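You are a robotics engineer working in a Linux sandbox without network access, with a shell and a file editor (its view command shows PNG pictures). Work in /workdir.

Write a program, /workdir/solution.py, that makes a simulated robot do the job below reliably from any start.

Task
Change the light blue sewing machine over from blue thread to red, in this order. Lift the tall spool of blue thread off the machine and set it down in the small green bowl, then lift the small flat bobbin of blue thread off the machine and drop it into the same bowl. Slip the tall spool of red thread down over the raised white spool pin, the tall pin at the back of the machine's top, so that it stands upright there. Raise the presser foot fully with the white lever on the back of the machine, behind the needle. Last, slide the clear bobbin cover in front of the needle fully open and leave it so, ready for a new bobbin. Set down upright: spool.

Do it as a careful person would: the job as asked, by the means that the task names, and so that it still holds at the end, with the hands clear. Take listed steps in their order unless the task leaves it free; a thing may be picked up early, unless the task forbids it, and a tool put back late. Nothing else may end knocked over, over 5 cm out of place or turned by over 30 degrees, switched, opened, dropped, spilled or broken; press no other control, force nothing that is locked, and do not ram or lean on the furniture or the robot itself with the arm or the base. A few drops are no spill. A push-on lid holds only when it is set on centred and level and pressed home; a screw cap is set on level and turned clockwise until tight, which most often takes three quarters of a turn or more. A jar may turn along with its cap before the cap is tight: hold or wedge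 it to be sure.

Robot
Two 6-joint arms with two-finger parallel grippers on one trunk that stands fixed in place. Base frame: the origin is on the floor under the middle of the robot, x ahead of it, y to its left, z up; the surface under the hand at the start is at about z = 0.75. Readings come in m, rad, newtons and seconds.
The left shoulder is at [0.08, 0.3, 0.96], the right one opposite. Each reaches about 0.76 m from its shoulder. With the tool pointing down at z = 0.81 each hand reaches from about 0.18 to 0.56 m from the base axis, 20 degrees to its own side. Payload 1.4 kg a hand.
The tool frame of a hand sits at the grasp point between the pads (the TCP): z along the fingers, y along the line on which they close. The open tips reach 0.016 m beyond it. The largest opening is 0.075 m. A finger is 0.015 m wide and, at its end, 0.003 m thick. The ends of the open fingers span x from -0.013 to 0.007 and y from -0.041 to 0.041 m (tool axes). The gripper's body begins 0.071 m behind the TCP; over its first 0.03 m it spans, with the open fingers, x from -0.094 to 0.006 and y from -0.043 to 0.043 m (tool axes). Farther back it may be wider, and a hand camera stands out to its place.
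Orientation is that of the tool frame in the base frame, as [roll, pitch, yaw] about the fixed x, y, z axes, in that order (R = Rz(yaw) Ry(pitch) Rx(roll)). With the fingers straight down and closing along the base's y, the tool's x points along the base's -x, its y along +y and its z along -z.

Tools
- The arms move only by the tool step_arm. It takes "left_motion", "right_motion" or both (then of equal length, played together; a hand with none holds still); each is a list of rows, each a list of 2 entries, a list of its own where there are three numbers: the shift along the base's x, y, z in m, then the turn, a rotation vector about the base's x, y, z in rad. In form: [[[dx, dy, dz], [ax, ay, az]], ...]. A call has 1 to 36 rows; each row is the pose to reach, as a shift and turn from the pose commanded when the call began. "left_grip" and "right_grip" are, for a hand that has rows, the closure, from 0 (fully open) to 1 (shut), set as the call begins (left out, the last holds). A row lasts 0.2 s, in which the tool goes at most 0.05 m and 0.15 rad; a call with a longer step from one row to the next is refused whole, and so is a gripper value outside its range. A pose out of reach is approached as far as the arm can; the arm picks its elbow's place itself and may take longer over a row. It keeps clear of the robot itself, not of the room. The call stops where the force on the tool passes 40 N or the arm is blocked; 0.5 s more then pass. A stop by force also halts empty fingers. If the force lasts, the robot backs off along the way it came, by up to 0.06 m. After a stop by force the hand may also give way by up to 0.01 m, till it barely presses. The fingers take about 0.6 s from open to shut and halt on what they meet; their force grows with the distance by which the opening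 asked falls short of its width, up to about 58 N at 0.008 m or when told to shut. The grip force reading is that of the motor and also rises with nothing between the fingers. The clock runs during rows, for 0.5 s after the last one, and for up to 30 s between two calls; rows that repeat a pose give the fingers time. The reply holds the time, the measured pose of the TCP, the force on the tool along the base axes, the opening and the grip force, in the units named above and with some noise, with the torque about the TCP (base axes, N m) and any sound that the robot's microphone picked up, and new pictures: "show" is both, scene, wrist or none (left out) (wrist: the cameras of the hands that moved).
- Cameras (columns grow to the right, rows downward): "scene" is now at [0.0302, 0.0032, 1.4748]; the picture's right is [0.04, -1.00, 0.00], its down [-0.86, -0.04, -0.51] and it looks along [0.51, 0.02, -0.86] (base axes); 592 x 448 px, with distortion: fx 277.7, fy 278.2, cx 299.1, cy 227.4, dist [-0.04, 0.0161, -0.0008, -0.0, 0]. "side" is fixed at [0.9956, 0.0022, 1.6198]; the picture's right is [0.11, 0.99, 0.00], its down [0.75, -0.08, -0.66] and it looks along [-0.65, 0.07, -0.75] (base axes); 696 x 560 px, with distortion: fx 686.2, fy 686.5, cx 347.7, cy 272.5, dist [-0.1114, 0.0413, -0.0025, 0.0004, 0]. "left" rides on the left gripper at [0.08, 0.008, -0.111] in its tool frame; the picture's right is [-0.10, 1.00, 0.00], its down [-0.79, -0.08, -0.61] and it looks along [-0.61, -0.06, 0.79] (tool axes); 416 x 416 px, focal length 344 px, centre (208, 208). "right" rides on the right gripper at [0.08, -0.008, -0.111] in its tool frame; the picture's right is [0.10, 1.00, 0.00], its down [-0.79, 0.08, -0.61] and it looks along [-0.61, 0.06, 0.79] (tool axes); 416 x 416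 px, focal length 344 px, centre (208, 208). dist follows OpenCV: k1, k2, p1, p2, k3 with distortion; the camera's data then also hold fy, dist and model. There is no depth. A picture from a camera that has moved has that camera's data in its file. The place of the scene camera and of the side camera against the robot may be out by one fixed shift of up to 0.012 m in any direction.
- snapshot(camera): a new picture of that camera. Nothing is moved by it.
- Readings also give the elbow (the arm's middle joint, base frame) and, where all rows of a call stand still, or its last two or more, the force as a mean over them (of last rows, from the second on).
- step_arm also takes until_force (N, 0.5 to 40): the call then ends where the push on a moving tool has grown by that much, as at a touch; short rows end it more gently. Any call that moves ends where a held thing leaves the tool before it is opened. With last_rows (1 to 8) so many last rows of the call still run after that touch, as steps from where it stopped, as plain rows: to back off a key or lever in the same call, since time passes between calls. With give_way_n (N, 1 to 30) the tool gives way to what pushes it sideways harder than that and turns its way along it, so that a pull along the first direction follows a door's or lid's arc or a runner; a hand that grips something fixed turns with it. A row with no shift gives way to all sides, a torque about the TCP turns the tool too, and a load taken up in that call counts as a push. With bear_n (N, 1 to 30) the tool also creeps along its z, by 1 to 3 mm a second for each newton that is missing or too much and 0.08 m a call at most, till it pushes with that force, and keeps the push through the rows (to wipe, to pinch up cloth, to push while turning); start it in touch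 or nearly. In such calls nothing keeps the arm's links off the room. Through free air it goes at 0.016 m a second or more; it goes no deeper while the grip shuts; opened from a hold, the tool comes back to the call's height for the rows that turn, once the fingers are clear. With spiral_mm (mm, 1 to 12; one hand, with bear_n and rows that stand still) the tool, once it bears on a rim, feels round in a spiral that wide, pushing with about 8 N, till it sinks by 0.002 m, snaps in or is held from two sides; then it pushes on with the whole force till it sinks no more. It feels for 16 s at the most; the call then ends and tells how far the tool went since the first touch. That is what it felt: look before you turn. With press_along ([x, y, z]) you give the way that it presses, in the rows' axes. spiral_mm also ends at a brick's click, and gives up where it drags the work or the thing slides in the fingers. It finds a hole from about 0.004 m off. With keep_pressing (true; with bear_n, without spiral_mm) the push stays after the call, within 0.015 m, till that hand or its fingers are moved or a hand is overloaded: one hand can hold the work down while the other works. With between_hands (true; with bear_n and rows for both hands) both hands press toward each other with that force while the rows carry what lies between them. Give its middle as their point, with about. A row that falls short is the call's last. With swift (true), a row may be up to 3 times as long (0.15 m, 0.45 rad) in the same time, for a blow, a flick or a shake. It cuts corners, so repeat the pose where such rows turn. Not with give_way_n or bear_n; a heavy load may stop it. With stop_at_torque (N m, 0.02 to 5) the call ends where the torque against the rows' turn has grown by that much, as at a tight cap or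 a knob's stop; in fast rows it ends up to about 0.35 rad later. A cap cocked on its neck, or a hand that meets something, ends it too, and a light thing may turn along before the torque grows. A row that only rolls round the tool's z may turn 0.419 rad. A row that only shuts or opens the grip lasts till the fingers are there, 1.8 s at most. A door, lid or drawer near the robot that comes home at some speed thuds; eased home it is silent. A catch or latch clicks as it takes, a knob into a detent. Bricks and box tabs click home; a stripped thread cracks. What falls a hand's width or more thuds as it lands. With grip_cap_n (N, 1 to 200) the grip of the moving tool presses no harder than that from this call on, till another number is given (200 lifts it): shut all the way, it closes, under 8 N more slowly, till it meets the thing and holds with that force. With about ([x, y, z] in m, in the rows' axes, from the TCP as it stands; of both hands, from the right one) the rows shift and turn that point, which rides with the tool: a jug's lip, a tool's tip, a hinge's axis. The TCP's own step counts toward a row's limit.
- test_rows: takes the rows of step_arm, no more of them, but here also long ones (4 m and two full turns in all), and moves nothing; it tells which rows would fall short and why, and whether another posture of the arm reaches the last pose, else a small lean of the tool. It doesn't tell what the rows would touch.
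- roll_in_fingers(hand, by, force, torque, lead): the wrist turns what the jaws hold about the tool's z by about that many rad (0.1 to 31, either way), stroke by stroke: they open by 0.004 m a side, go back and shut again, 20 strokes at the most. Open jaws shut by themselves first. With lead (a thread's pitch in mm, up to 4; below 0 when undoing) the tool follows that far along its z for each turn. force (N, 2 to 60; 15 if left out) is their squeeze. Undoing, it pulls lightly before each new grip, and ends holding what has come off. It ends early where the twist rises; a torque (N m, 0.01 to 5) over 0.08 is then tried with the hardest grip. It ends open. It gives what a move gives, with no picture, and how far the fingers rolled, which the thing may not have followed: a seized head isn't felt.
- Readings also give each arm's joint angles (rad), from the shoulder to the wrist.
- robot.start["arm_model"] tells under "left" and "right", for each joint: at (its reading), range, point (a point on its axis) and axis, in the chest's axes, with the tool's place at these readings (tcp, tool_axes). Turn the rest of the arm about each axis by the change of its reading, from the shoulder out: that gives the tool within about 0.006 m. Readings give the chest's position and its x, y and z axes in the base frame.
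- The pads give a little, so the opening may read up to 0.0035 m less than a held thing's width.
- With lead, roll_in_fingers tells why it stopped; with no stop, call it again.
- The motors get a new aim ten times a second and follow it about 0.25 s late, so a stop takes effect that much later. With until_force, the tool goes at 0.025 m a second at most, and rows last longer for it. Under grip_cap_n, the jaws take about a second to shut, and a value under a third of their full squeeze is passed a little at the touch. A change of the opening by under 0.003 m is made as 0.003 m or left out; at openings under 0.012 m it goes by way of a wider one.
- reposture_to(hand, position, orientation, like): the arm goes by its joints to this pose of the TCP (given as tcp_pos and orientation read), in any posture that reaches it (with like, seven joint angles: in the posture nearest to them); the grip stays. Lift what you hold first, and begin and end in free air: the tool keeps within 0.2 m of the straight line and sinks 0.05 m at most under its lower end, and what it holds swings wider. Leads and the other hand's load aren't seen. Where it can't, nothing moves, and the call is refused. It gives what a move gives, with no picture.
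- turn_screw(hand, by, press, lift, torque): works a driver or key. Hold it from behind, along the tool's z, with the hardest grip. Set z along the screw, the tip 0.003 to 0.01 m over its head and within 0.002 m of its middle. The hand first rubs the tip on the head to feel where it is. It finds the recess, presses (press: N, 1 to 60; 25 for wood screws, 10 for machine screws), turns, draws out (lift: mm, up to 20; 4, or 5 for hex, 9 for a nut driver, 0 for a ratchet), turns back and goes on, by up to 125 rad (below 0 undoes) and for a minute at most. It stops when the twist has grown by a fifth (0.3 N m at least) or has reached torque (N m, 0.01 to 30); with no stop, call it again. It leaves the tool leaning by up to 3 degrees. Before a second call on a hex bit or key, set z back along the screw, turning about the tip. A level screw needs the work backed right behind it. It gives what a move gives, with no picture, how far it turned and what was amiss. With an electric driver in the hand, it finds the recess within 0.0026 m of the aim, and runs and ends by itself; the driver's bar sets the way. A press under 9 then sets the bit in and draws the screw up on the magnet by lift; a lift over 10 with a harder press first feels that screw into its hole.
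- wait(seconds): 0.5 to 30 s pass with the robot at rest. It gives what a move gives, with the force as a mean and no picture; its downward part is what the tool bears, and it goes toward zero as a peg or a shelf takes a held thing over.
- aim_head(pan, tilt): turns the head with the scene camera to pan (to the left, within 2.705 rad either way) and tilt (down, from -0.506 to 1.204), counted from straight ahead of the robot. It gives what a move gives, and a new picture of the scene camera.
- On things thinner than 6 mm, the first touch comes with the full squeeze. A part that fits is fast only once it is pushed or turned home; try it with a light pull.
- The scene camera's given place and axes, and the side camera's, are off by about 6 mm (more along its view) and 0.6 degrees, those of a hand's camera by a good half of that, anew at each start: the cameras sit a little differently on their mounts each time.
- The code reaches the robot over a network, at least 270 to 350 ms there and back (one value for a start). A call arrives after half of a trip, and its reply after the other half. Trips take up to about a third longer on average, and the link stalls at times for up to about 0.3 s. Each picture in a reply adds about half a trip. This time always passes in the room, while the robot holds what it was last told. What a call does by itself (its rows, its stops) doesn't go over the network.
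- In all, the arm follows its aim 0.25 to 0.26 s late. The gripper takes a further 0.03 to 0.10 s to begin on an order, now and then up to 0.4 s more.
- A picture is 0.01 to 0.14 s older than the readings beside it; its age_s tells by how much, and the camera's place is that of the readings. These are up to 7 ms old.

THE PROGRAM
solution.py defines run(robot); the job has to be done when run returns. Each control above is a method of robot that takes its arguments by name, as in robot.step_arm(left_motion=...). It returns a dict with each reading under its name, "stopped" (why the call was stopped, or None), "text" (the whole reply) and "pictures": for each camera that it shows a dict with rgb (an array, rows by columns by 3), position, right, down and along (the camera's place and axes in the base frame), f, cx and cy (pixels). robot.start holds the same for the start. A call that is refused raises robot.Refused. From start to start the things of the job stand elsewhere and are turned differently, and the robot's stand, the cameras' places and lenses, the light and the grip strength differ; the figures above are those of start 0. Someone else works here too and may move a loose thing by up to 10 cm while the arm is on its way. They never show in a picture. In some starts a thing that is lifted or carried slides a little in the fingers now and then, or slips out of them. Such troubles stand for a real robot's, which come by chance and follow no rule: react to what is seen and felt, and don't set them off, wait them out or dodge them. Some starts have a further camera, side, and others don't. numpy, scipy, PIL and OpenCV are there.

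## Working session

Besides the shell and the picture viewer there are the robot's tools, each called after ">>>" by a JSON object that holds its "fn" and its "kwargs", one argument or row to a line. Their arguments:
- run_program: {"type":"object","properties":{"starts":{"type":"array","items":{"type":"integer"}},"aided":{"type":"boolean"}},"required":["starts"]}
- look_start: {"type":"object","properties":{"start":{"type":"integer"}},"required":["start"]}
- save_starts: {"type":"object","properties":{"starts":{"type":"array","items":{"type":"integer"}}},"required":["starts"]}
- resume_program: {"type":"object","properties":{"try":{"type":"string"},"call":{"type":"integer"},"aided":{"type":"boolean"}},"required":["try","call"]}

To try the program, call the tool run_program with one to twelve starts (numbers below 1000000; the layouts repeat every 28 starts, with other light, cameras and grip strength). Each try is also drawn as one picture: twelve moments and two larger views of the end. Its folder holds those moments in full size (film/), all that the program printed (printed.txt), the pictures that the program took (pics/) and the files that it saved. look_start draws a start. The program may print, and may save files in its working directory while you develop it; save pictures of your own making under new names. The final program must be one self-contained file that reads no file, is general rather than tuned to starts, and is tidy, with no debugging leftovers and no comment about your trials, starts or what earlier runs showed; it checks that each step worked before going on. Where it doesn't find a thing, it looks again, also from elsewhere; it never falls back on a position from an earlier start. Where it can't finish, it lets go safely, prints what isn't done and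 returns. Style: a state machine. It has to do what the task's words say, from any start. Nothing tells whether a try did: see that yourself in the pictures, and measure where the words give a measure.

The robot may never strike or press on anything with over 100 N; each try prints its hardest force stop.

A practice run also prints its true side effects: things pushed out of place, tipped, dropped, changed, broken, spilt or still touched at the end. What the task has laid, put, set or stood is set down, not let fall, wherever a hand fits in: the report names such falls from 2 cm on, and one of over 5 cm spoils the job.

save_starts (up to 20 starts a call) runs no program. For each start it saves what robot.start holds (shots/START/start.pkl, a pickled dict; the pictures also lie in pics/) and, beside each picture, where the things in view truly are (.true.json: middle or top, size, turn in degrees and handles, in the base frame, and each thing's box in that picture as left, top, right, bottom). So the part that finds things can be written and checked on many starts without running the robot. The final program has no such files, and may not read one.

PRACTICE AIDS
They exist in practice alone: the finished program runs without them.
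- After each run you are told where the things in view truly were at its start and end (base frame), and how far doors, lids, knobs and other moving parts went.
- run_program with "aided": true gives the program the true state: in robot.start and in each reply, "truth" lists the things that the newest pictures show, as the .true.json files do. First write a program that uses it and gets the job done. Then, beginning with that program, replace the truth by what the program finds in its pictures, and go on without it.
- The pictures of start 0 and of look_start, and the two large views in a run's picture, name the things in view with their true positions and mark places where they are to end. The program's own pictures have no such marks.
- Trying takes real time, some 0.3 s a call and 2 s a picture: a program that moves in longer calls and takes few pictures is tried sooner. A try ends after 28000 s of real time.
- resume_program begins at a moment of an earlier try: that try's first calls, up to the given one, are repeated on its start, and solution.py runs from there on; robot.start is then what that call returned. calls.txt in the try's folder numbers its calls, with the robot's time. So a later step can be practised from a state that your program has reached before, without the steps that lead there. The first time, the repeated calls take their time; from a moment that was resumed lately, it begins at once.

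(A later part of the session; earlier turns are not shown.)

```bash
cd /workdir && ls; wc -l src/*.py; cat src/j_job.py
```

```text
build.sh
dev
pics
runs
shots
solution.py
src
start0
  139 src/a_geom.py
  149 src/b_shapes.py
  208 src/c_models.py
  188 src/d_view.py
  155 src/e_chain.py
  111 src/f_room.py
  340 src/g_arm.py
  136 src/h_find.py
   48 src/i_plan.py
  463 src/j_job.py
 1937 total
# ---------------------------------------------------------------- the job

class State(Enum):
    """Each state is carried out by the Job's method of the same name, which returns the next one."""
    (SURVEY, NEXT_STEP, FIND, GRASP, CARRY, STAND_ON_TOP, STAND_IN_BOWL, DROP_IN_BOWL, CHECK_BOWL, AIM_AT_PIN,
     SLIP_ON_PIN, RAISE_FOOT, OPEN_COVER, RECOVER, GIVE_UP, CLEAR_HANDS, END) = range(17)


Step = namedtuple('Step', 'words start reel delivery')
STEPS = (Step('find the sewing machine', State.SURVEY, None, None),
         Step('stand the blue spool in the bowl', State.FIND, BLUE_SPOOL, State.STAND_IN_BOWL),
         Step('drop the blue bobbin into the bowl', State.FIND, BOBBIN, State.DROP_IN_BOWL),
         Step('slip the red spool over the spool pin', State.FIND, RED_SPOOL, State.AIM_AT_PIN),
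         Step('raise the presser foot', State.RAISE_FOOT, None, None),
         Step('slide the bobbin cover open', State.OPEN_COVER, None, None))


class Job:
    PATIENCE = 12                                    # so often a state may be entered for one step
    HOVER = 16 * MM                                  # the spool's height over the pin while it is being aimed

    def __init__(self, robot):
        self.robot = robot
        self.arms = [Arm(robot, side) for side in ('left', 'right')]
        self.arm = self.arms[0]                      # the one at work
        self.room = self.base = None
        self.places = {}
        self.clearance = self.HOVER                  # the spool's height over the pin, as last seen
        self.cover = 0.0                             # how far it is open
        self.to_do = list(STEPS)
        self.cameras = [camera for camera in ('scene', 'side') if camera in robot.start['pictures']]
        self.outlooks = itertools.cycle([(camera, None) for camera in self.cameras] + [('scene', 0.35), ('scene', -0.35)])

    def run(self):
        state, visits = State.NEXT_STEP, Counter()
        while state is not State.END:
            visits[state, len(self.to_do)] += 1
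            if visits[state, len(self.to_do)] > self.PATIENCE:
                state = State.GIVE_UP
            try:
                state = getattr(self, state.name.lower())()
            except (Trouble, self.robot.Refused) as trouble:
                print(f'{state.name}: {trouble}')
                state = {State.GIVE_UP: State.CLEAR_HANDS, State.CLEAR_HANDS: State.END}.get(state, State.RECOVER)
        for step in self.to_do:
            print(f'Not done: {step.words}.')

    @property
    def reel(self):
        return self.to_do[0].reel

    def step_done(self):
        print(f'Done: {self.to_do.pop(0).words}.')
        return State.NEXT_STEP

    def use(self, arm):
        arm.other.park()
        self.arm = arm

    def note(self, thing, foot):
        self.places[thing], self.room.solids[thing.name] = foot, thing.solid(foot)

    # ------------------------------------------------------------ searching

    def look(self):
        view = self.arm.look()
        view.hide(grid(*THREAD_GUIDE).T * MM, 0)
        if self.reel is BOBBIN:
            view.hide(apply(PIN, grid((-2.4, 2.4), (-2.4, 2.4), (0, 44)).T * MM), 1)
        return view

    def overview(self, camera):
        """A picture from a camera that does not ride on a hand, with the arms out of its way."""
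        for arm in self.arms:
            arm.park()
        return View(self.robot.snapshot(camera=camera)['pictures'][camera])

    def look_at(self, point, swing=0, elevation=40, distance=230 * MM):
        """A picture of a point by the arm at work or, if the other one is much nearer to it, by that one."""
        for arm in sorted(self.arms, key=lambda arm: length(point - arm.shoulder) - 0.15 * (arm is self.arm) - bool(arm.load)):
            try:
                self.use(arm)
                arm.face(point, arm.bearing(point) + swing, elevation, distance, below=20 if arm.load else 10)
                if not arm.load and arm.gap < 0.9 * arm.OPEN:
                    arm.set_gap(arm.OPEN)
                return self.look()
            except Trouble as trouble:
                print(trouble)

    def wide_views(self):
        for camera in self.cameras:
            view = self.overview(camera)
            view.camera = self.base @ view.camera
            yield view
        for point in ((30, 110, 0), (-180, 110, 0), (-80, -30, 236), (-320, -40, 0), (-150, -190, 0), (50, -200, 0)):
            view = self.look_at(mm(*point), elevation=45, distance=0.36)
            if view:
                yield view

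    def guesses(self, thing):
        """Places near the machine where the thing may be."""
        if thing in self.places:
            yield self.places[thing]
        for view in self.wide_views():
            yield from [foot for score, foot in spot(view, thing) if score > 0.25 and length(place(foot) - MIDDLE) < 0.5][:2]

    def sight(self, view, thing, guess, doubt):
        """The pose of the thing as the picture shows it at or near the guess, or None."""
        foot = recognise(view, thing, guess, doubt)
        floor = BOWL_FLOOR if thing is not BOWL and self.in_bowl(guess) else 0.0
        for score, other in spot(view, thing, floor) if foot is None else ():
            if foot is None and score > 0.5 and length(place(other) - place(guess)) < 0.15:
                foot = recognise(view, thing, other, 5)
        return foot

    def locate(self, thing):
        for guess in self.guesses(thing):
            view = self.look_at(apply(guess, thing.middle), distance=(280 if thing is BOWL else 220) * MM)
            foot = self.sight(view, thing, guess, 7) if view else None
            if foot is not None:
                seats = [seat for seat in (PIN, WINDER) if length(place(seat) - place(foot)) < 5 * MM and not is_lying(foot)]
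                return self.note(thing, seats[0] if seats else foot)
        raise Trouble(f'the {thing.name} is nowhere to be seen')

    def confirm(self, view, thing, doubt, must_show=True):
        """The thing's pose from a closer picture; it has to be still about where it was."""
        last = self.places[thing]
        foot = self.sight(view, thing, last, doubt)
        if foot is not None:
            self.note(thing, foot)
        elif not must_show or not view.shows(apply(last, 2 * thing.middle)):
            return last
        if foot is None or length(place(foot) - place(last)) > 4 * doubt * MM or foot[:3, 2] @ last[:3, 2] < 0.9:
            raise Trouble(f'the {thing.name} is not where it was')
        return foot

    def opening_of(self, part, point, angles):
        """How far a moving part is open, by the first picture that shows it; `point` is given in the part's frame."""
        for swing, elevation in angles:
            view = self.look_at(apply(part.shut, point), swing, elevation, 200 * MM)
            share = opening(view, part) if view else None
            if share is not None:
                return share
        return 0.0

    def in_bowl(self, foot):
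        return BOWL in self.places and length(place(foot) - place(self.places[BOWL])) < 50 * MM

    # ------------------------------------------------------------ planning

    @property
    def destination(self):
        return PIN if self.reel is RED_SPOOL else shifted(self.places[BOWL], BOWL_FLOOR * UP)

    def ways_to(self, spot, arm, grips):
        if self.reel is BOBBIN and self.in_bowl(spot):
            return drop_ways(arm, spot, grips)
        return ways(arm, self.reel, spot @ SPINS, grips)

    def way_to(self, spot):
        """The best way to bring the load, as it is held, to a spot."""
        cost, tool = self.ways_to(spot, self.arm, inv(self.arm.held)[None])
        return Way(cost[0], tool[0])

    def costs(self, spot, so_far):
        """Adds to a table of costs, by arm and grip, what it takes to leave the reel on a spot."""
        total = so_far.copy()
        for arm, cost in zip(self.arms, total):
            cost[np.isfinite(cost)] += self.ways_to(spot, arm, self.reel.grips[np.isfinite(cost)]).cost
        return total

    def detours(self):
        """For each rest spot, each arm and each grip: the cost of standing the reel there and delivering it afresh."""
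        stand = np.array([self.costs(spot, np.zeros((2, len(self.reel.grips)))) for spot in REST_SPOTS])
        deliver = self.costs(self.destination, np.where(np.isfinite(stand).any(0), self.reel.insecurity, np.inf))
        return stand, (stand + deliver).min((1, 2))

    # ------------------------------------------------------------ handling

    def feel_hold(self, view):
        """Measure how the load sits in the fingers: it lies midway between the pads, but may slide and swing there."""
        arm, reel = self.arm, self.reel
        axis = arm.held[:3, 2]
        guess = pose(place(arm.held) * [1, 0, 1]) @ turned(np.degrees(np.arctan2(axis[0], axis[2])), BACK)
        doubts = [carried(spread([shift, 0.25, shift], [0.35, turn, 0.1]), pose(place(inv(guess))[2] * UP))
                  for shift, turn in ((2, 4), (4, 9), (7, 18))]
        fit = max((Fit(view, reel.shape, inv(arm.camera) @ guess, doubt) for doubt in doubts), key=lambda fit: fit.merit)
        good = fit.count >= 10 and fit.share > 0.6
        arm.held = arm.camera @ fit.pose if good else arm.held
        return good

    def upright(self, spot, tool):
        """The tool pose nearest to `tool` at which the load stands upright on the spot."""
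        return pose(place(spot)) @ turned(heading_of((tool @ self.arm.held)[:3, 0])) @ inv(self.arm.held)

    def release(self, foot):
        arm = self.arm
        arm.let_go(self.reel.opening)
        self.note(self.reel, foot)
        arm.glide(before(arm.tool), 6 * MM, afresh=True)

    def set_down(self, spot, tool):
        tool = self.upright(spot, tool)
        self.arm.glide(shifted(tool, 8 * MM * UP))
        if self.arm.lower(shifted(tool, -1.5 * MM * UP), 2.5 * MM) > 12 * MM:
            raise Trouble(f'the {self.reel.name} does not get down')
        self.release(pose(np.r_[place(self.arm.tool @ self.arm.held)[:2], place(spot)[2]]))

    def put_on(self, spots, onward):
        """Stand the load on the spot that costs least, together with what follows from there."""
        options = [self.way_to(spot) for spot in spots]
        cost = np.array([way.cost for way in options]) + onward
        if np.isinf(cost.min()):
            raise Trouble(f'there is no place to stand the {self.reel.name}')
        spot, tool = spots[cost.argmin()], options[cost.argmin()].tool
        self.arm.go(shifted(tool, lift_at(spot)), 12 * MM)
        self.feel_hold(self.look())
        self.set_down(spot, tool)

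    def way_into_bowl(self):
        cost, tool = self.way_to(self.destination)
        if np.isinf(cost):
            raise Trouble('the hand does not fit into the bowl')
        return tool

    def hover_over_bowl(self):
        """Bring the load over the bowl and look at both once more; returns the tool pose for letting go."""
        self.arm.go(shifted(self.way_into_bowl(), 60 * MM * UP))
        view = self.look()
        self.feel_hold(view)
        if view.shows(apply(self.places[BOWL], BOWL.height * UP)):
            self.confirm(view, BOWL, 2.5)
        else:
            self.locate(BOWL)
            self.arm.go(shifted(self.way_into_bowl(), 60 * MM * UP))
        return self.way_into_bowl()

    def lean(self):
        return np.degrees(np.arccos(min((self.arm.tool @ self.arm.held)[2, 2], 1)))

    def offset_from_pin(self):
        """Where the load's foot is from the pin's tip. Each hand camera tells it well across its line of sight."""
        arm = self.arm
        own, other = arm.look(), arm.other.look(beside_other=True)
        if not self.feel_hold(own):
            raise Trouble('the spool does not show in the fingers')
        foot = arm.tool @ arm.held
        fit = Fit(other, self.reel.shape, inv(other.camera) @ foot, spread(2.5, [1.5, 1.5, 0.1]))
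        weights, total = np.zeros((3, 3)), np.zeros(3)
        for view, foot in [(own, foot)] + [(other, other.camera @ fit.pose)] * (fit.share > 0.5):
            tip = pin_tip(view, 0.3 if view is other and view.anchored else 2.0)
            sight = unit(tip - place(view.camera))
            weight = np.eye(3) - 0.98 * np.outer(sight, sight)
            weights, total = weights + weight, total + weight @ (place(foot) - tip)
        return np.linalg.solve(weights, total)

    def miss_of_pin(self):
        """The load's height over the pin's tip, and by how much it would miss the tip if the shoulder lowered it."""
        offset = self.offset_from_pin()
        return offset[2], offset + offset[2] * self.arm.dip_way(place(self.arm.held))[0]

    def bring_fingertips(self, stations, awkward, touched):
        """Shut the hand that best works through one row of the stations, take it to the first, and return the row."""
        cost = np.array([arm.rate(stations, [0], [touched], 6 * MM) for arm in self.arms]) + awkward
        if np.isinf(cost.min()):
            raise Trouble('no hand gets there')
        side, row = np.unravel_index(cost.argmin(), cost.shape)
        self.use(self.arms[side])
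        self.arm.set_gap(0)
        self.arm.go(stations[row, 0], 15 * MM)
        self.arm.look()
        return stations[row]

    # ------------------------------------------------------------ states

    def next_step(self):
        return self.to_do[0].start if self.to_do else State.CLEAR_HANDS

    def survey(self):
        camera, pan = next(self.outlooks)
        if pan:
            self.robot.aim_head(pan=pan, tilt=0.9)
        machine = find_machine(self.overview(camera))
        if machine is None:
            raise Trouble('the machine is not in the picture')
        self.base = inv(machine)
        self.room = Room(self.base)
        self.note(BLUE_SPOOL, PIN)
        self.note(BOBBIN, WINDER)
        for arm, other in (self.arms, self.arms[::-1]):
            arm.move_in(self.room, self.base, other)
        for arm in self.arms[::-1]:
            self.use(arm)
            if not arm.calibrate():
                raise Trouble(f'the {arm.side} camera does not make out the machine')
        return self.step_done()

    def find(self):
        reel = self.reel
        if reel is not RED_SPOOL and BOWL not in self.places:
            self.locate(BOWL)
        self.locate(reel)
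        foot = self.places[reel]
        there = foot is PIN if reel is RED_SPOOL else self.in_bowl(foot)
        return self.step_done() if there and (reel is BOBBIN or not is_lying(foot)) else State.GRASP

    def grasp(self):
        reel, foot = self.reel, self.places[self.reel]
        takes = [ways(arm, reel, alike(reel, foot), reel.grips) for arm in self.arms]
        take = np.array([way.cost for way in takes]) + reel.insecurity
        cost = self.costs(self.destination, take)
        if cost.min() > 7:
            stand, onward = self.detours()
            cost = np.minimum(cost, take + (stand + onward[:, None, None]).min(0))
        if np.isinf(cost.min()):
            raise Trouble(f'no hand can take the {reel.name} where it is')
        side, grip = np.unravel_index(cost.argmin(), cost.shape)
        arm, hold = self.arms[side], inv(foot) @ takes[side].tool[grip]
        self.use(arm)
        arm.go(before(foot @ hold), 15 * MM)
        arm.set_gap(reel.opening)
        foot = self.confirm(self.look(), reel, 4)
        for _ in range(3):
            arm.glide(foot @ hold, 6 * MM)
            foot = self.confirm(self.look(), reel, 2.5, must_show=False)
            if length(place(inv(foot) @ arm.tool) - place(hold)) < 2 * MM:
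                break
        arm.set_gap(0, grip_cap_n=25)
        if not arm.spans(reel):
            arm.set_gap(reel.opening)
            raise Trouble(f'the fingers missed the {reel.name}')
        arm.load, arm.held = reel, inv(arm.tool) @ foot @ hold @ inv(reel.grips[grip])
        del self.room.solids[reel.name]
        arm.glide(shifted(arm.tool, lift_at(foot)), 4 * MM)
        return State.CARRY

    def carry(self):
        self.feel_hold(self.look())
        return self.to_do[0].delivery if np.isfinite(self.way_to(self.destination).cost) else State.STAND_ON_TOP

    def stand_on_top(self):
        self.put_on(REST_SPOTS, self.detours()[1])
        return State.FIND

    def stand_in_bowl(self):
        tool = self.hover_over_bowl()
        self.set_down(shifted(self.places[BOWL], BOWL_FLOOR * UP), tool)
        return State.FIND

    def drop_in_bowl(self):
        self.arm.glide(self.hover_over_bowl())
        self.release(self.places[BOWL])
        return State.CHECK_BOWL

    def check_bowl(self):
        for swing, elevation in ((0, 58), (45, 45), (-45, 45), (0, 35)):
            view = self.look_at(apply(self.places[BOWL], BOWL.middle), swing, elevation)
            spool = self.sight(view, BLUE_SPOOL, self.places[BLUE_SPOOL], 5) if view else None
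            if spool is not None and area_beside(view, self.places[BOWL], spool) > 100 * MM ** 2:
                self.note(BLUE_SPOOL, spool)
                self.step_done()
                self.to_do[:0] = [step for step in STEPS if step.reel is BLUE_SPOOL and is_lying(spool)]
                return State.NEXT_STEP
        return State.FIND

    def aim_at_pin(self):
        arm, helper = self.arm, self.arm.other
        seated = self.way_to(PIN).tool
        arm.go(self.upright(pose(PIN_TIP + self.HOVER * UP), seated), 15 * MM)
        heading = heading_of(seated[:3, 2]) + (85 if helper.side == 'right' else -85)
        helper.face(PIN_TIP, heading, 8, 210 * MM, 20 * MM)
        way = arm.dip_way(place(arm.held))[0]
        aim = self.upright(pose(PIN_TIP - self.HOVER * way), seated)
        for attempt in range(18):
            arm.settle(arm.posture_for(aim))
            height, miss = self.miss_of_pin()
            allowed = (0.7 + 0.025 * attempt) * MM
            if length(miss) < allowed and self.lean() < 2.5:
                arm.dip(place(arm.held), height - 6 * MM)
                self.clearance, miss = self.miss_of_pin()
                if length(miss) < allowed:
                    return State.SLIP_ON_PIN
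            better = -max(0.9 / (attempt + 1), 0.35) * miss + 0.3 * (height - self.HOVER) * way
            aim = self.upright(shifted(aim @ arm.held, better), aim)
        raise Trouble('the spool does not come to rest over the pin')

    def slip_on_pin(self):
        arm = self.arm
        arm.dip(place(arm.held), self.clearance + 3 * MM)
        offset = self.offset_from_pin()
        if length(offset[:2]) > 2 * MM:
            raise Trouble('the spool missed the pin')
        seat = place(arm.tool @ arm.held) - offset + place(PIN) - PIN_TIP
        for _ in range(10):
            foot = arm.tool @ arm.held
            height = (place(foot) - seat)[2]
            if height < 11 * MM:
                break
            arm.sink(pose(seat + max(height - 8 * MM, 8 * MM) * UP) @ turned(heading_of(foot[:3, 0])))
        else:
            raise Trouble('the spool does not get down on the pin')
        self.release(PIN)
        return State.FIND

    def raise_foot(self):
        heading, pitch, roll = grid(range(-140, -39, 10), range(-12, 25, 6), (-90, 90))
        under = hand_pose(apply(LEVER.shut, mm(0, 32, -41)), heading, pitch, roll) @ pose(mm(0, 0, -5))
        stations = np.stack([under @ pose(mm(0, 0, -35)), under, shifted(under, 50 * MM * UP)], 1)
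        outside, under, raised = self.bring_fingertips(stations, (pitch / 15) ** 2 + ((heading + 90) / 40) ** 2, 'lever')
        self.arm.glide(under)
        self.look()
        self.arm.glide(raised, 4 * MM)
        self.arm.shove(8 * MM * UP)
        self.arm.glide(shifted(under, 25 * MM * UP), afresh=True)
        self.arm.glide(shifted(outside, 25 * MM * UP))
        if self.opening_of(LEVER, mm(0, 30, 5), ((0, 0), (-25, 10), (20, 20))) < 0.94:
            raise Trouble('the presser foot is not fully up')
        return self.step_done()

    def open_cover(self):
        lip = place(COVER.shut)
        heading, pitch, roll = grid(range(-20, 131, 10), range(16, 50, 4), (-40, -20, 0, 20, 40))
        touch = hand_pose(lip + 10 * MM * BACK + self.cover * COVER.travel[:3], heading, pitch, roll) @ pose(-FINGERTIP)
        end = hand_pose(lip + COVER.travel[:3] - mm(0, 6, 12), heading, pitch, roll) @ pose(-FINGERTIP)
        stations = np.stack([shifted(touch, mm(0, -25, 20)), shifted(touch, 6 * MM * BACK), shifted(touch, 8 * MM * UP), end], 1)
        awkward = ((pitch - 26) / 20) ** 2 + ((heading - 80) / 60) ** 2 + (roll / 25) ** 2
        over = self.bring_fingertips(stations, awkward, 'bed')[2]
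        arm = self.arm
        arm.glide(over)
        arm.glide(shifted(over, -12 * MM * UP), 3 * MM)
        arm.shove(-12 * MM * UP)
        arm.push((lip + COVER.travel[:3] - 3.5 * MM * BACK - apply(arm.tool, FINGERTIP)) * BACK, 28 * MM)
        arm.shove(20 * MM * UP)
        arm.glide(shifted(arm.tool, mm(0, -15, 20)), afresh=True)
        self.cover = self.opening_of(COVER, COVER.travel[:3], ((30, 30), (0, 25), (50, 40)))
        if self.cover < 0.93:
            raise Trouble('the cover is not fully open')
        return self.step_done()

    def recover(self):
        arm = self.arm
        if self.room and arm.calibration and arm.is_cramped():
            arm.glide(shifted(arm.tool, 45 * MM * UP) if arm.load else before(arm.tool), 5 * MM, afresh=True)
        if not arm.load:
            return State.NEXT_STEP
        if self.reel is not RED_SPOOL:
            self.locate(BOWL)
        return State.CARRY

    def give_up(self):
        if self.arm.load:
            spots = np.r_[REST_SPOTS, TABLE_SPOTS]
            self.put_on(spots, np.zeros(len(spots)))
        return State.CLEAR_HANDS

    def clear_hands(self):
        for arm in (self.arm, self.arm.other):
            arm.park()
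        return State.END


def run(robot):
    Job(robot).run()
```

```bash
cd /workdir && cat src/a_geom.py src/b_shapes.py src/c_models.py
```

```text
"""Change a sewing machine over from blue thread to red.

The arms' readings are some degrees off, so each arm is calibrated against the machine itself: a model of the
machine's edges is fitted to the hand camera's pictures. All work is planned in the machine's frame, whose origin lies
on the table under the spool pin, with x toward the handwheel, y toward the machine's back and z up.
The job itself is the state machine at the end of the file.
"""
import itertools
from collections import Counter, namedtuple
from enum import Enum

import cv2
import numpy as np
from scipy.spatial.transform import Rotation

MM = 0.001
DEGREE = np.pi / 180
ALONG, BACK, UP = np.eye(3)


# ---------------------------------------------------------------- geometry
# A pose is a 4x4 matrix. A twist is (shift, turn) about the origin of its frame. Most helpers also take stacks.

def mm(*values):
    return np.array(values, float) * MM


def length(v):
    return np.sqrt(dot(v, v))


def unit(v):
    v = np.asarray(v, float)
    return v / np.maximum(length(v), 1e-12)[..., None]


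def dot(a, b):
    return np.einsum('...i,...i', a, b)


def skew(v):
    return np.cross(np.eye(3), np.asarray(v, float)[..., None, :])


def rotm(v):
    K, half_turns = skew(v), length(v)[..., None, None] / np.pi
    return np.eye(3) + np.sinc(half_turns) * K + 0.5 * np.sinc(half_turns / 2) ** 2 * (K @ K)


def rotv(R):
    return Rotation.from_matrix(R.reshape(-1, 3, 3)).as_rotvec().reshape(R.shape[:-1])


def nearest_rotation(M):
    u, _, vt = np.linalg.svd(M)
    return u @ vt


def pose(position=(0, 0, 0), R=np.eye(3)):
    T = np.zeros(np.broadcast_shapes(np.shape(position)[:-1], R.shape[:-2]) + (4, 4))
    T[..., :3, :3], T[..., :3, 3], T[..., 3, 3] = R, position, 1
    return T


def place(T):
    return T[..., :3, 3]


def axes(T):
    return T[..., :3, :3]


def inv(T):
    R = axes(T).swapaxes(-1, -2)
    return pose(-dot(R, place(T)[..., None, :]), R)


def apply(T, points):
    points = np.asarray(points, float)
    return points @ axes(T).swapaxes(-1, -2) + (place(T)[..., None, :] if points.ndim > 1 else place(T))


def shifted(T, shift):
    return pose(place(T) + shift, axes(T))


def twist_pose(d):
    return pose(d[..., :3], rotm(d[..., 3:]))


def pose_twist(T):
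    return np.concatenate([place(T), rotv(axes(T))], -1)


def difference(A, B):
    """The shift and the turn, along the outer frame's axes, that take pose B to pose A."""
    return np.concatenate([place(A) - place(B), rotv(axes(A) @ axes(B).swapaxes(-1, -2))], -1)


def between(A, B, shares):
    step = np.outer(shares, difference(B, A))
    return pose(place(A) + step[:, :3], rotm(step[:, 3:]) @ axes(A))


def spread(shift, turn):
    """Covariance of a twist from standard deviations in mm and degrees."""
    return np.diag(np.r_[np.ones(3) * shift * MM, np.ones(3) * turn * DEGREE] ** 2 + 1e-14)


def carried(covariance, T):
    """The covariance of a twist in the frame T, as one in the frame that T is given in."""
    A = np.block([[axes(T), skew(place(T)) @ axes(T)], [np.zeros((3, 3)), axes(T)]])
    return A @ covariance @ A.T


def level(heading):
    """The level direction of this heading in degrees."""
    heading = np.radians(heading)
    return np.stack([np.cos(heading), np.sin(heading), 0 * heading], -1)


def heading_of(v):
    return np.degrees(np.arctan2(v[..., 1], v[..., 0]))


def turned(degrees, axis=UP):
    return pose(R=rotm(np.multiply.outer(np.radians(degrees), axis)))


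def hand_pose(position, heading, pitch, roll=0.0):
    """Tool pose with the fingers pointing along `heading` and `pitch` degrees below level."""
    return pose(position) @ turned(heading) @ turned(np.add(pitch, 90), BACK) @ turned(roll)


def grid(*ranges):
    """All combinations of the values, as one array for each range."""
    return np.array(list(itertools.product(*ranges)), float).T


# ---------------------------------------------------------------- shapes
# Things are found by their edges. Each edge names the colour mix that rises when one leaves the thing across it.

LIGHTER, DARKER, LESS_BLUE, BLUER, LESS_RED, LESS_NAVY, WARMER, ANY_CHANGE = range(8)
COLOUR_MIX = np.array([[.35, .45, .2], [-.35, -.45, -.2], [1, 0, -1], [-1, 0, 1], [-.8, 1, 0], [.4, .6, -.8],
                       [1, .3, -.6], [.2, .3, .5]], np.float32)


class Shape:
    """Edge samples of a rigid thing, given in mm in its own frame."""

    def __init__(self, grazing=0.2):
        self.grazing = grazing                       # a face that is turned to the eye by less than this shows nothing
        self.parts = []

    def _add(self, name, mix, painted, centre, tangent, face1, face2, radius):
        centre = np.atleast_2d(centre) * MM
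        vectors = [np.broadcast_to(unit(v), centre.shape) for v in (tangent, face1, face2)]
        numbers = [np.broadcast_to(v, len(centre)) for v in (radius * MM, mix, painted, name)]
        self.parts.append([centre] + vectors + numbers)

    def ridge(self, name, mix, centre, tangent, face1, face2, radius=0.0):
        """A rounded edge between two faces; it shows where it lies on the outline."""
        self._add(name, mix, False, centre, tangent, face1, face2, radius)

    def mark(self, name, mix, centre, outward, face):
        """A change of colour on a face; it shows where the face does."""
        self._add(name, mix, True, centre, np.cross(face, outward), face, outward, 0.0)

    def line(self, name, mix, start, end, outward, face, step=0.7):
        """A straight edge that shows wherever `face` does."""
        self._add(name, mix, True, along(start, end, step), np.subtract(end, start), face, outward, 0.0)

    def rod(self, name, mix, start, end, radius, step=1.0):
        """The two sides of a round bar."""
        axis = unit(np.subtract(end, start))
        a = unit(np.cross(axis, [0.6, 0.64, 0.48]))
        faces = [a, np.cross(axis, a), -a, -np.cross(axis, a), a]
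        for face1, face2 in zip(faces, faces[1:]):
            self.ridge(name, mix, along(start, end, step), axis, face1, face2, radius)

    def rim(self, name, mix, centre, face, radius):
        """The round end of a bar."""
        out = fan(face, radius)
        self.ridge(name, mix, centre + radius * out, np.cross(face, out), face, out)

    def lathe(self, name, mix, profile):
        """A body of revolution about z; the profile of (radius, z) runs from the bottom round to the top."""
        ways = unit(np.diff(profile, axis=0))
        for (radius, z), before, after in zip(profile[1:], ways, ways[1:]):
            out = fan(UP, radius)
            self.ridge(name, mix, radius * out + z * UP, np.cross(UP, out),
                       before[1] * out - before[0] * UP, after[1] * out - after[0] * UP)

    def block(self, name, mix, frame, halves, rounding):
        """A box with rounded edges about the pose `frame`."""
        ways = axes(frame).T
        spans = ways * (np.array(halves) - rounding)[:, None]
        for i, a, b in itertools.product(range(3), (-1, 1), (-1, 1)):
            middle = place(frame) / MM + a * spans[i - 1] + b * spans[i - 2]
            self.ridge(name, mix, along(middle - spans[i], middle + spans[i], 0.8), ways[i],
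                       a * ways[i - 1], b * ways[i - 2], rounding)

    def disc(self, name, mix, centre, face, radius):
        out = fan(face, radius)
        self.mark(name, mix, centre + radius * out, out, face)

    def band(self, name, mix, centre, outward, radius):
        """A change of colour round a bar."""
        out = fan(outward, radius)
        self.mark(name, mix, centre + radius * out, outward, out)

    def panel(self, name, mix, corners, face, step=1.5):
        corners = np.array(corners, float)
        for a, b in zip(corners, np.roll(corners, -1, 0)):
            self.mark(name, mix, along(a, b, step), (a + b) / 2 - corners.mean(0), face)

    def slab(self, name, mix, profile, front, back, rounding):
        """A profile in x and z, drawn out from y = front(points) to y = back, with its edges rounded."""
        points, normals, corners = rounded_outline(profile)
        tangents, radius = np.cross(normals, [0, 1, 0]), rounding(points)
        for y, side in ((front(points), -1), (back, 1)):
            centre = points - radius[:, None] * normals
            centre[:, 1] = y - side * radius
            self.ridge(name, mix, centre, tangents, normals, [0, side, 0], radius)
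        for centre, face1, face2, bend in corners:
            ends = [centre + [0, y, 0] for y in (front(centre[None])[0] + 4, back - 4)]
            self.ridge(name, mix, along(*ends, 2.0), [0, 1, 0], face1, face2, bend)

    def done(self):
        (self.centre, self.tangent, self.face1, self.face2,
         self.radius, self.mix, self.painted, self.name) = map(np.concatenate, zip(*self.parts))
        return self

    def outline(self, eye):
        """Every sample's place and outward direction as seen from `eye`, and whether it shows."""
        to_eye = unit(eye - self.centre)
        distance = np.linalg.norm(eye - self.centre, axis=1)
        lean = self.radius / distance
        seen1, seen2 = dot(self.face1, to_eye) - lean, dot(self.face2, to_eye) - lean
        out = unit(np.cross(self.tangent, to_eye))
        out *= np.where(dot(out, self.face1 + self.face2) < 0, -1, 1)[:, None]
        points = self.centre + self.radius[:, None] * (out + lean[:, None] * to_eye)
        out = np.where(self.painted[:, None], self.face2, out)
        shows = np.where(self.painted, seen1 > self.grazing, seen1 * seen2 < 0)
        return points, out, shows

    def edges(self, eye):
        """Indices, places, outward directions and colour mixes of the samples that show."""
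        points, out, shows = self.outline(eye)
        index = np.flatnonzero(shows)
        return index, points[index], out[index], self.mix[index]


def along(start, end, step):
    start, end = np.asarray(start, float), np.asarray(end, float)
    count = max(1, int(np.linalg.norm(end - start) / step + 0.37))
    return start + np.outer((np.arange(count) + 0.5) / count, end - start)


def fan(axis, radius):
    """Directions all round an axis, about a millimetre apart at this radius."""
    a = unit(np.cross(axis, [0.6, 0.64, 0.48]))
    turn = np.linspace(0, 2 * np.pi, int(np.clip(6.1 * radius, 16, 120)), endpoint=False)
    return np.outer(np.cos(turn), a) + np.outer(np.sin(turn), np.cross(unit(axis), a))


def rounded_outline(profile):
    """Samples of an anticlockwise polygon of (x, z, corner radius): points, normals and the convex corners."""
    vertices = np.array([[x, 0, z] for x, z, _ in profile], float)
    ways = unit(np.roll(vertices, -1, 0) - vertices)
    faces = np.cross([0, 1, 0], ways)
    arcs, corners = [], []
    for i, (_, _, bend) in enumerate(profile):
        side = np.sign(faces[i] @ ways[i - 1])
        centre = vertices[i] - side * bend * (faces[i - 1] + faces[i]) / (1 + faces[i - 1] @ faces[i])
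        normals = unit(along(faces[i - 1], faces[i], 1.7 / bend))
        arcs.append((centre + side * bend * faces[i - 1], centre + side * bend * normals, normals,
                     centre + side * bend * faces[i]))
        if side > 0:
            corners.append((centre, faces[i - 1], faces[i], bend))
    points, normals = [], []
    for i, (_, arc, arc_normals, end) in enumerate(arcs):
        straight = along(end, arcs[(i + 1) % len(arcs)][0], 2.0)
        points += [arc, straight]
        normals += [arc_normals, np.tile(faces[i], (len(straight), 1))]
    return np.concatenate(points), np.concatenate(normals), corners


# ---------------------------------------------------------------- the things

class Machine(Shape):
    """The sewing machine's outline and markings, without the parts of it that hide one another."""

    BODY = [(56.8, 30, 3), (58.4, 235.8, 11.2), (-196.9, 235.8, 13.6), (-197.4, 150.7, 59.3), (-187.5, 125.9, 14.3),
            (-110.8, 125.9, 8.9), (-109.5, 161.8, 14.5), (-29.7, 161.8, 17.5), (-29.7, 67, 21.3), (-213.7, 67, 4),
            (-213.7, 25.2, 17.8), (-105.9, 25.2, 1), (-105.9, 30, 1)]
    BASE = [(59.6, 2.8, 2.5), (59.6, 40.4, 3), (-107.4, 40.4, 3), (-107.4, 12.7, 1), (-207.5, 12.7, 3),
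            (-207.5, 2.8, 2.5)]
    SCREWS = [(-173.1, 199.5), (-63, 199.5), (36.9, 199.5), (16.4, 89.6), (-163.5, 45.4)]
    FRONT, REAR, BASE_FRONT, BASE_REAR = -78.9, 18.9, -82.4, 22.4
    DIAL, DIAL_RADIUS = np.array([-77.2, -92.5, 197.9]), 24.8
    AIR, IN_BODY, IN_BASE, IN_DIAL = range(4)

    def __init__(self):
        super().__init__()
        self.slab('body', LESS_BLUE, self.BODY, self.front, self.REAR,
                  lambda p: np.where((p[:, 2] < 80) & (p[:, 0] < 0), 4.2, 5.5))
        self.slab('base', WARMER, self.BASE, lambda p: np.full(len(p), self.BASE_FRONT), self.BASE_REAR,
                  lambda p: np.full(len(p), 2.0))
        for y, face in ((self.FRONT, -BACK), (self.REAR, BACK)):
            self.mark('joint', LIGHTER, along((-102, y, 40.8), (50, y, 40.8), 2), UP, face)
        for x, z in self.SCREWS:
            self.disc('screw', BLUER, (x, self.REAR, z), BACK, 2.8)
        for name, mix, face, y, (x0, x1, z0, z1) in (('label', BLUER, BACK, 19.2, (-10.4, 39.6, 118.4, 140.6)),
                                                     ('slot', LIGHTER, BACK, 18.9, (-153.9, -144.3, 139.4, 161.5)),
                                                     ('plate', LIGHTER, -BACK, -79.1, (-43.2, 47.5, 186.5, 208.4))):
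            self.panel(name, mix, [(x0, y, z0), (x1, y, z0), (x1, y, z1), (x0, y, z1)], face)
        self.rim('dial', BLUER, self.DIAL, -BACK, self.DIAL_RADIUS)
        self.rim('dial', BLUER, self.DIAL + 12.6 * BACK, BACK, self.DIAL_RADIUS)
        self.disc('well', LIGHTER, (-148.3, -52, 64.2), UP, 12.3)
        self.done()
        self.section = np.zeros((320, 300), np.uint8)
        for kind, profile in ((self.IN_BODY, self.BODY), (self.IN_BASE, self.BASE)):
            cv2.fillPoly(self.section, [np.int32(np.rint(rounded_outline(profile)[0][:, [2, 0]] + [0, 230]))], kind)

    def front(self, p):
        return self.FRONT + 0.4 * np.maximum(169.2 - p[:, 2], 0) * ((p[:, 0] < -90) & (p[:, 2] > 100))

    def solid(self, points):
        """Which part of the machine each point lies in."""
        p = points.reshape(-1, 3) / MM
        x, y, z = p.T
        kind = self.section[np.clip(np.rint(x + 230).astype(int), 0, 319), np.clip(np.rint(z).astype(int), 0, 299)]
        kind = kind * np.where(kind == self.IN_BODY, (y > self.front(p)) & (y < self.REAR),
                               (y > self.BASE_FRONT) & (y < self.BASE_REAR))
        in_dial = np.hypot(x - self.DIAL[0], z - self.DIAL[2]) < self.DIAL_RADIUS - 1
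        kind[in_dial & (y > self.DIAL[1] + 2) & (y < self.FRONT)] = self.IN_DIAL
        return kind.reshape(points.shape[:-1])

    def hides(self, points, eye):
        ray = np.arange(6, 280, 6)[:, None] * MM * unit(eye - points)[:, None]
        return self.solid(points[:, None] + ray).any(1)

    def edges(self, eye):
        index, points, out, mix = super().edges(eye)
        name, painted = self.name[index], self.painted[index]
        off = np.where(painted[:, None], 4 * self.face1[index] + np.outer(name == 'joint', 2 * UP), 1.5 * out)
        start = points + off * MM
        hidden = self.hides(start, eye) | (self.solid(start) != self.AIR) & (name != 'dial') & ~painted
        behind = self.solid(start[:, None] - np.arange(6, 280, 6)[:, None] * MM * unit(eye - points)[:, None])
        behind = behind[np.arange(len(index)), (behind != self.AIR).argmax(1)] * ~painted
        mix = np.where((name == 'body') & (behind == self.IN_BASE), DARKER, mix)
        faint = np.where(name == 'body', np.isin(behind, (self.IN_BODY, self.IN_DIAL)),
                         (name == 'base') & ((behind != self.AIR) | (points[:, 2] < 5 * MM)))
        keep = ~hidden & ~faint
        return index[keep], points[keep], out[keep], mix[keep]


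MACHINE = Machine()

# A finger's outline as the hand camera sees it, in the tool frame, with y counted outward from the pad.
FINGER_OUTLINE = np.array([(-43.6, 0, -39.8), (-31, 0, -20.8), (-17.3, 0, 1), (-4.6, 0, 15.2), (6.3, 0, 15.2),
                           (6.3, 2.7, 15.2), (8.9, 5.9, -15.1), (8.9, 19.2, -46.8)])


def on_finger(points, side, gap):
    return (np.asarray(points, float) + [0, gap / MM / 2, 0]) * [1, side, 1]


def fingers_shape(gap):
    shape = Shape()
    for side in (-1, 1):
        corners = on_finger(FINGER_OUTLINE, side, gap)
        outwards = [(-1, 0, .5)] * 3 + [-side * BACK, UP, side * BACK, side * BACK]
        for a, b, outward in zip(corners, corners[1:], outwards):
            shape.line('finger', LIGHTER, a, b, outward, (.6, 0, -.8))
    return shape.done()


TOP, MIDDLE = 236 * MM, mm(-80, -30, 164)
PIN, PIN_TIP = pose(mm(-0.7, 0.1, 236)), mm(-0.7, 0.1, 280.2)
WINDER = pose(mm(19.2, -23.1, 240))
KNOB = pose(mm(41, -19.7, 236))
THREAD_GUIDE = (-150, -118), (-12, 10), (236, 252)
BOWL_FLOOR = 7 * MM
BOWL_WALL = np.array([(0, 4), (24, 4), (40, 11), (52, 26), (58, 44)], float)
BOWL_OUTSIDE = np.array([(28, 4), (40, 9), (49, 17), (55, 27), (58.5, 38), (59.3, 44.5), (58, 46), (55, 46)])


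def pin_shape(mix):
    shape = Shape(grazing=0.08)
    shape.rod('shaft', mix, 4 * UP, 34 * UP, 2.2)
    shape.rod('cap', mix, 37 * UP, 43.3 * UP, 2.7)
    shape.rim('cap', ANY_CHANGE, 44.3 * UP, UP, 2.0)
    shape.disc('seat', LIGHTER, 0.3 * UP, UP, 5.9)
    return shape.done()


def lever_shape():
    """The lever's paddle, without the end that joins the stem."""
    shape = Shape()
    shape.block('paddle', ANY_CHANGE, pose(mm(0, 32.2, -19.3)) @ turned(-37, ALONG), (8.3, 8.2, 2.6), 1.0)
    shape.parts = [part for part in shape.parts if part[0][:, 1].max() > 32 * MM]
    return shape.done()


def lip_shape():
    shape = Shape()
    shape.block('lip', ANY_CHANGE, pose(mm(0, 0, -2.4)), (20.2, 1.4, 2.35), 0.3)
    return shape.done()


# A moving part: its pose when shut, the twist that opens it, and how its surroundings may differ from it.
Part = namedtuple('Part', 'shape shut travel mixes')
LEVER = Part(lever_shape(), pose(mm(-149, 16, 150)), np.r_[0, 0, 0, 55 * DEGREE * ALONG], [BLUER])
COVER = Part(lip_shape(), pose(mm(-147.3, -80.5, 66.4)), np.r_[-34 * MM * BACK, 0, 0, 0], [LIGHTER, BLUER])
BLUISH_PIN, PLAIN_PIN = pin_shape(LESS_BLUE), pin_shape(ANY_CHANGE)
FINGERTIP = mm(6.3, 0, 15.2)


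class Thing:
    """A loose, round thing. Its frame lies in the middle of its foot. `profile` outlines its coloured part in mm."""

    def __init__(self, name, colour, shape, profile, radius, height):
        self.name, self.colour, self.shape = name, colour, shape.done()
        self.radius, self.height, self.middle = radius * MM, height * MM, height * MM / 2 * UP
        self.skin = np.concatenate([r * fan(UP, 5) + z * UP for r, z in profile]) * MM
        self.rests = [pose()]

    def patch(self, eye):
        """Points that span the coloured part as it shows from `eye`."""
        return self.skin

    def solid(self, foot):
        return post(foot, self.radius / MM, self.height / MM)


class Bowl(Thing):
    def __init__(self):
        shape = Shape()
        shape.lathe('wall', ANY_CHANGE, BOWL_OUTSIDE)
        super().__init__('bowl', 'green', shape, BOWL_OUTSIDE, 60, 46)

    def solid(self, foot):
        return dish(foot)


class Winding(Shape):
    """The outline of the thread on a reel. The flange that is nearer to the eye covers a part of it."""

    def __init__(self, mix, wound, low, high, radius, bore):
        super().__init__(grazing=0.08)
        self.ends, self.reach = mm(low, high), radius * MM
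        self.rod('side', mix, (low + 0.7) * UP, (high - 0.7) * UP, wound)
        for height, outward in ((low, -UP), (high, UP)):
            self.band('end', mix, height * UP, outward, wound)
            self.band('flange', mix, height * UP, outward, radius)
        if bore:
            self.disc('underside', LIGHTER, (0, 0, 0), -UP, bore)
            self.rim('underside', ANY_CHANGE, (0, 0, 0), -UP, radius)

    def edges(self, eye):
        index, points, out, mix = super().edges(eye)
        height = np.clip(eye[2], *self.ends)
        passing = points + (eye - points) * ((height - points[:, 2]) / (eye[2] - points[:, 2]))[:, None]
        shows = np.select([self.name[index] == 'flange', self.name[index] == 'underside'],
                          [np.isclose(points[:, 2], height), eye[2] < 0], length(passing[:, :2]) > self.reach)
        return index[shows], points[shows], out[shows], mix[shows]


class Reel(Thing):
    """Thread wound between two flanges. It stands on one of them or lies on its side.

    Each of its `holds` gives a height on its axis and how far beyond the TCP that point lies in the fingers.
    """

    def __init__(self, name, colour, wound, low, high, radius, height, bore, opening, pitches, holds):
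        shape = Winding({'blue': LESS_NAVY, 'red': LESS_RED}[colour], wound, low, high, radius, bore)
        super().__init__(name, colour, shape, [(wound, low), (wound, high)], radius, height)
        self.rests += list(pose(self.radius * UP) @ turned(np.arange(0, 180, 15)) @ turned(90, BACK) @ pose(-self.middle))
        self.opening = opening * MM
        pitch, level_held, depth = np.array([(pitch, *hold) for pitch in pitches for hold in holds], float).T
        self.grips = hand_pose(np.outer(level_held * MM, UP), 0, pitch) @ pose(np.outer(-depth * MM, UP) - MM * ALONG)
        self.insecurity = (depth / 8) ** 2 + np.maximum(depth - 11, 0)

    def patch(self, eye):
        return self.skin[dot(unit(self.skin * [1, 1, 0]), unit(eye - self.skin)) > -0.1]


BOWL = Bowl()
BOBBIN = Reel('blue bobbin', 'blue', 8.85, 1.5, 9.9, 10, 11.5, None, 34, range(0, 90, 6),
              [(7.5, 6), (10, 6), (7, 9), (9.5, 9), (8, 11)])
BLUE_SPOOL, RED_SPOOL = (Reel(f'{colour} spool', colour, 11.8, 3.1, 41.1, 13, 44, 4, 44,
                              [*range(0, 24, 4), 24, 25, 26, 27, 28, 30, *range(33, 62, 4)],
                              [(22, 7), (28, 0), (34, 0), (36, 6), (39, 10), (42, 14)]) for colour in ('blue', 'red'))
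```

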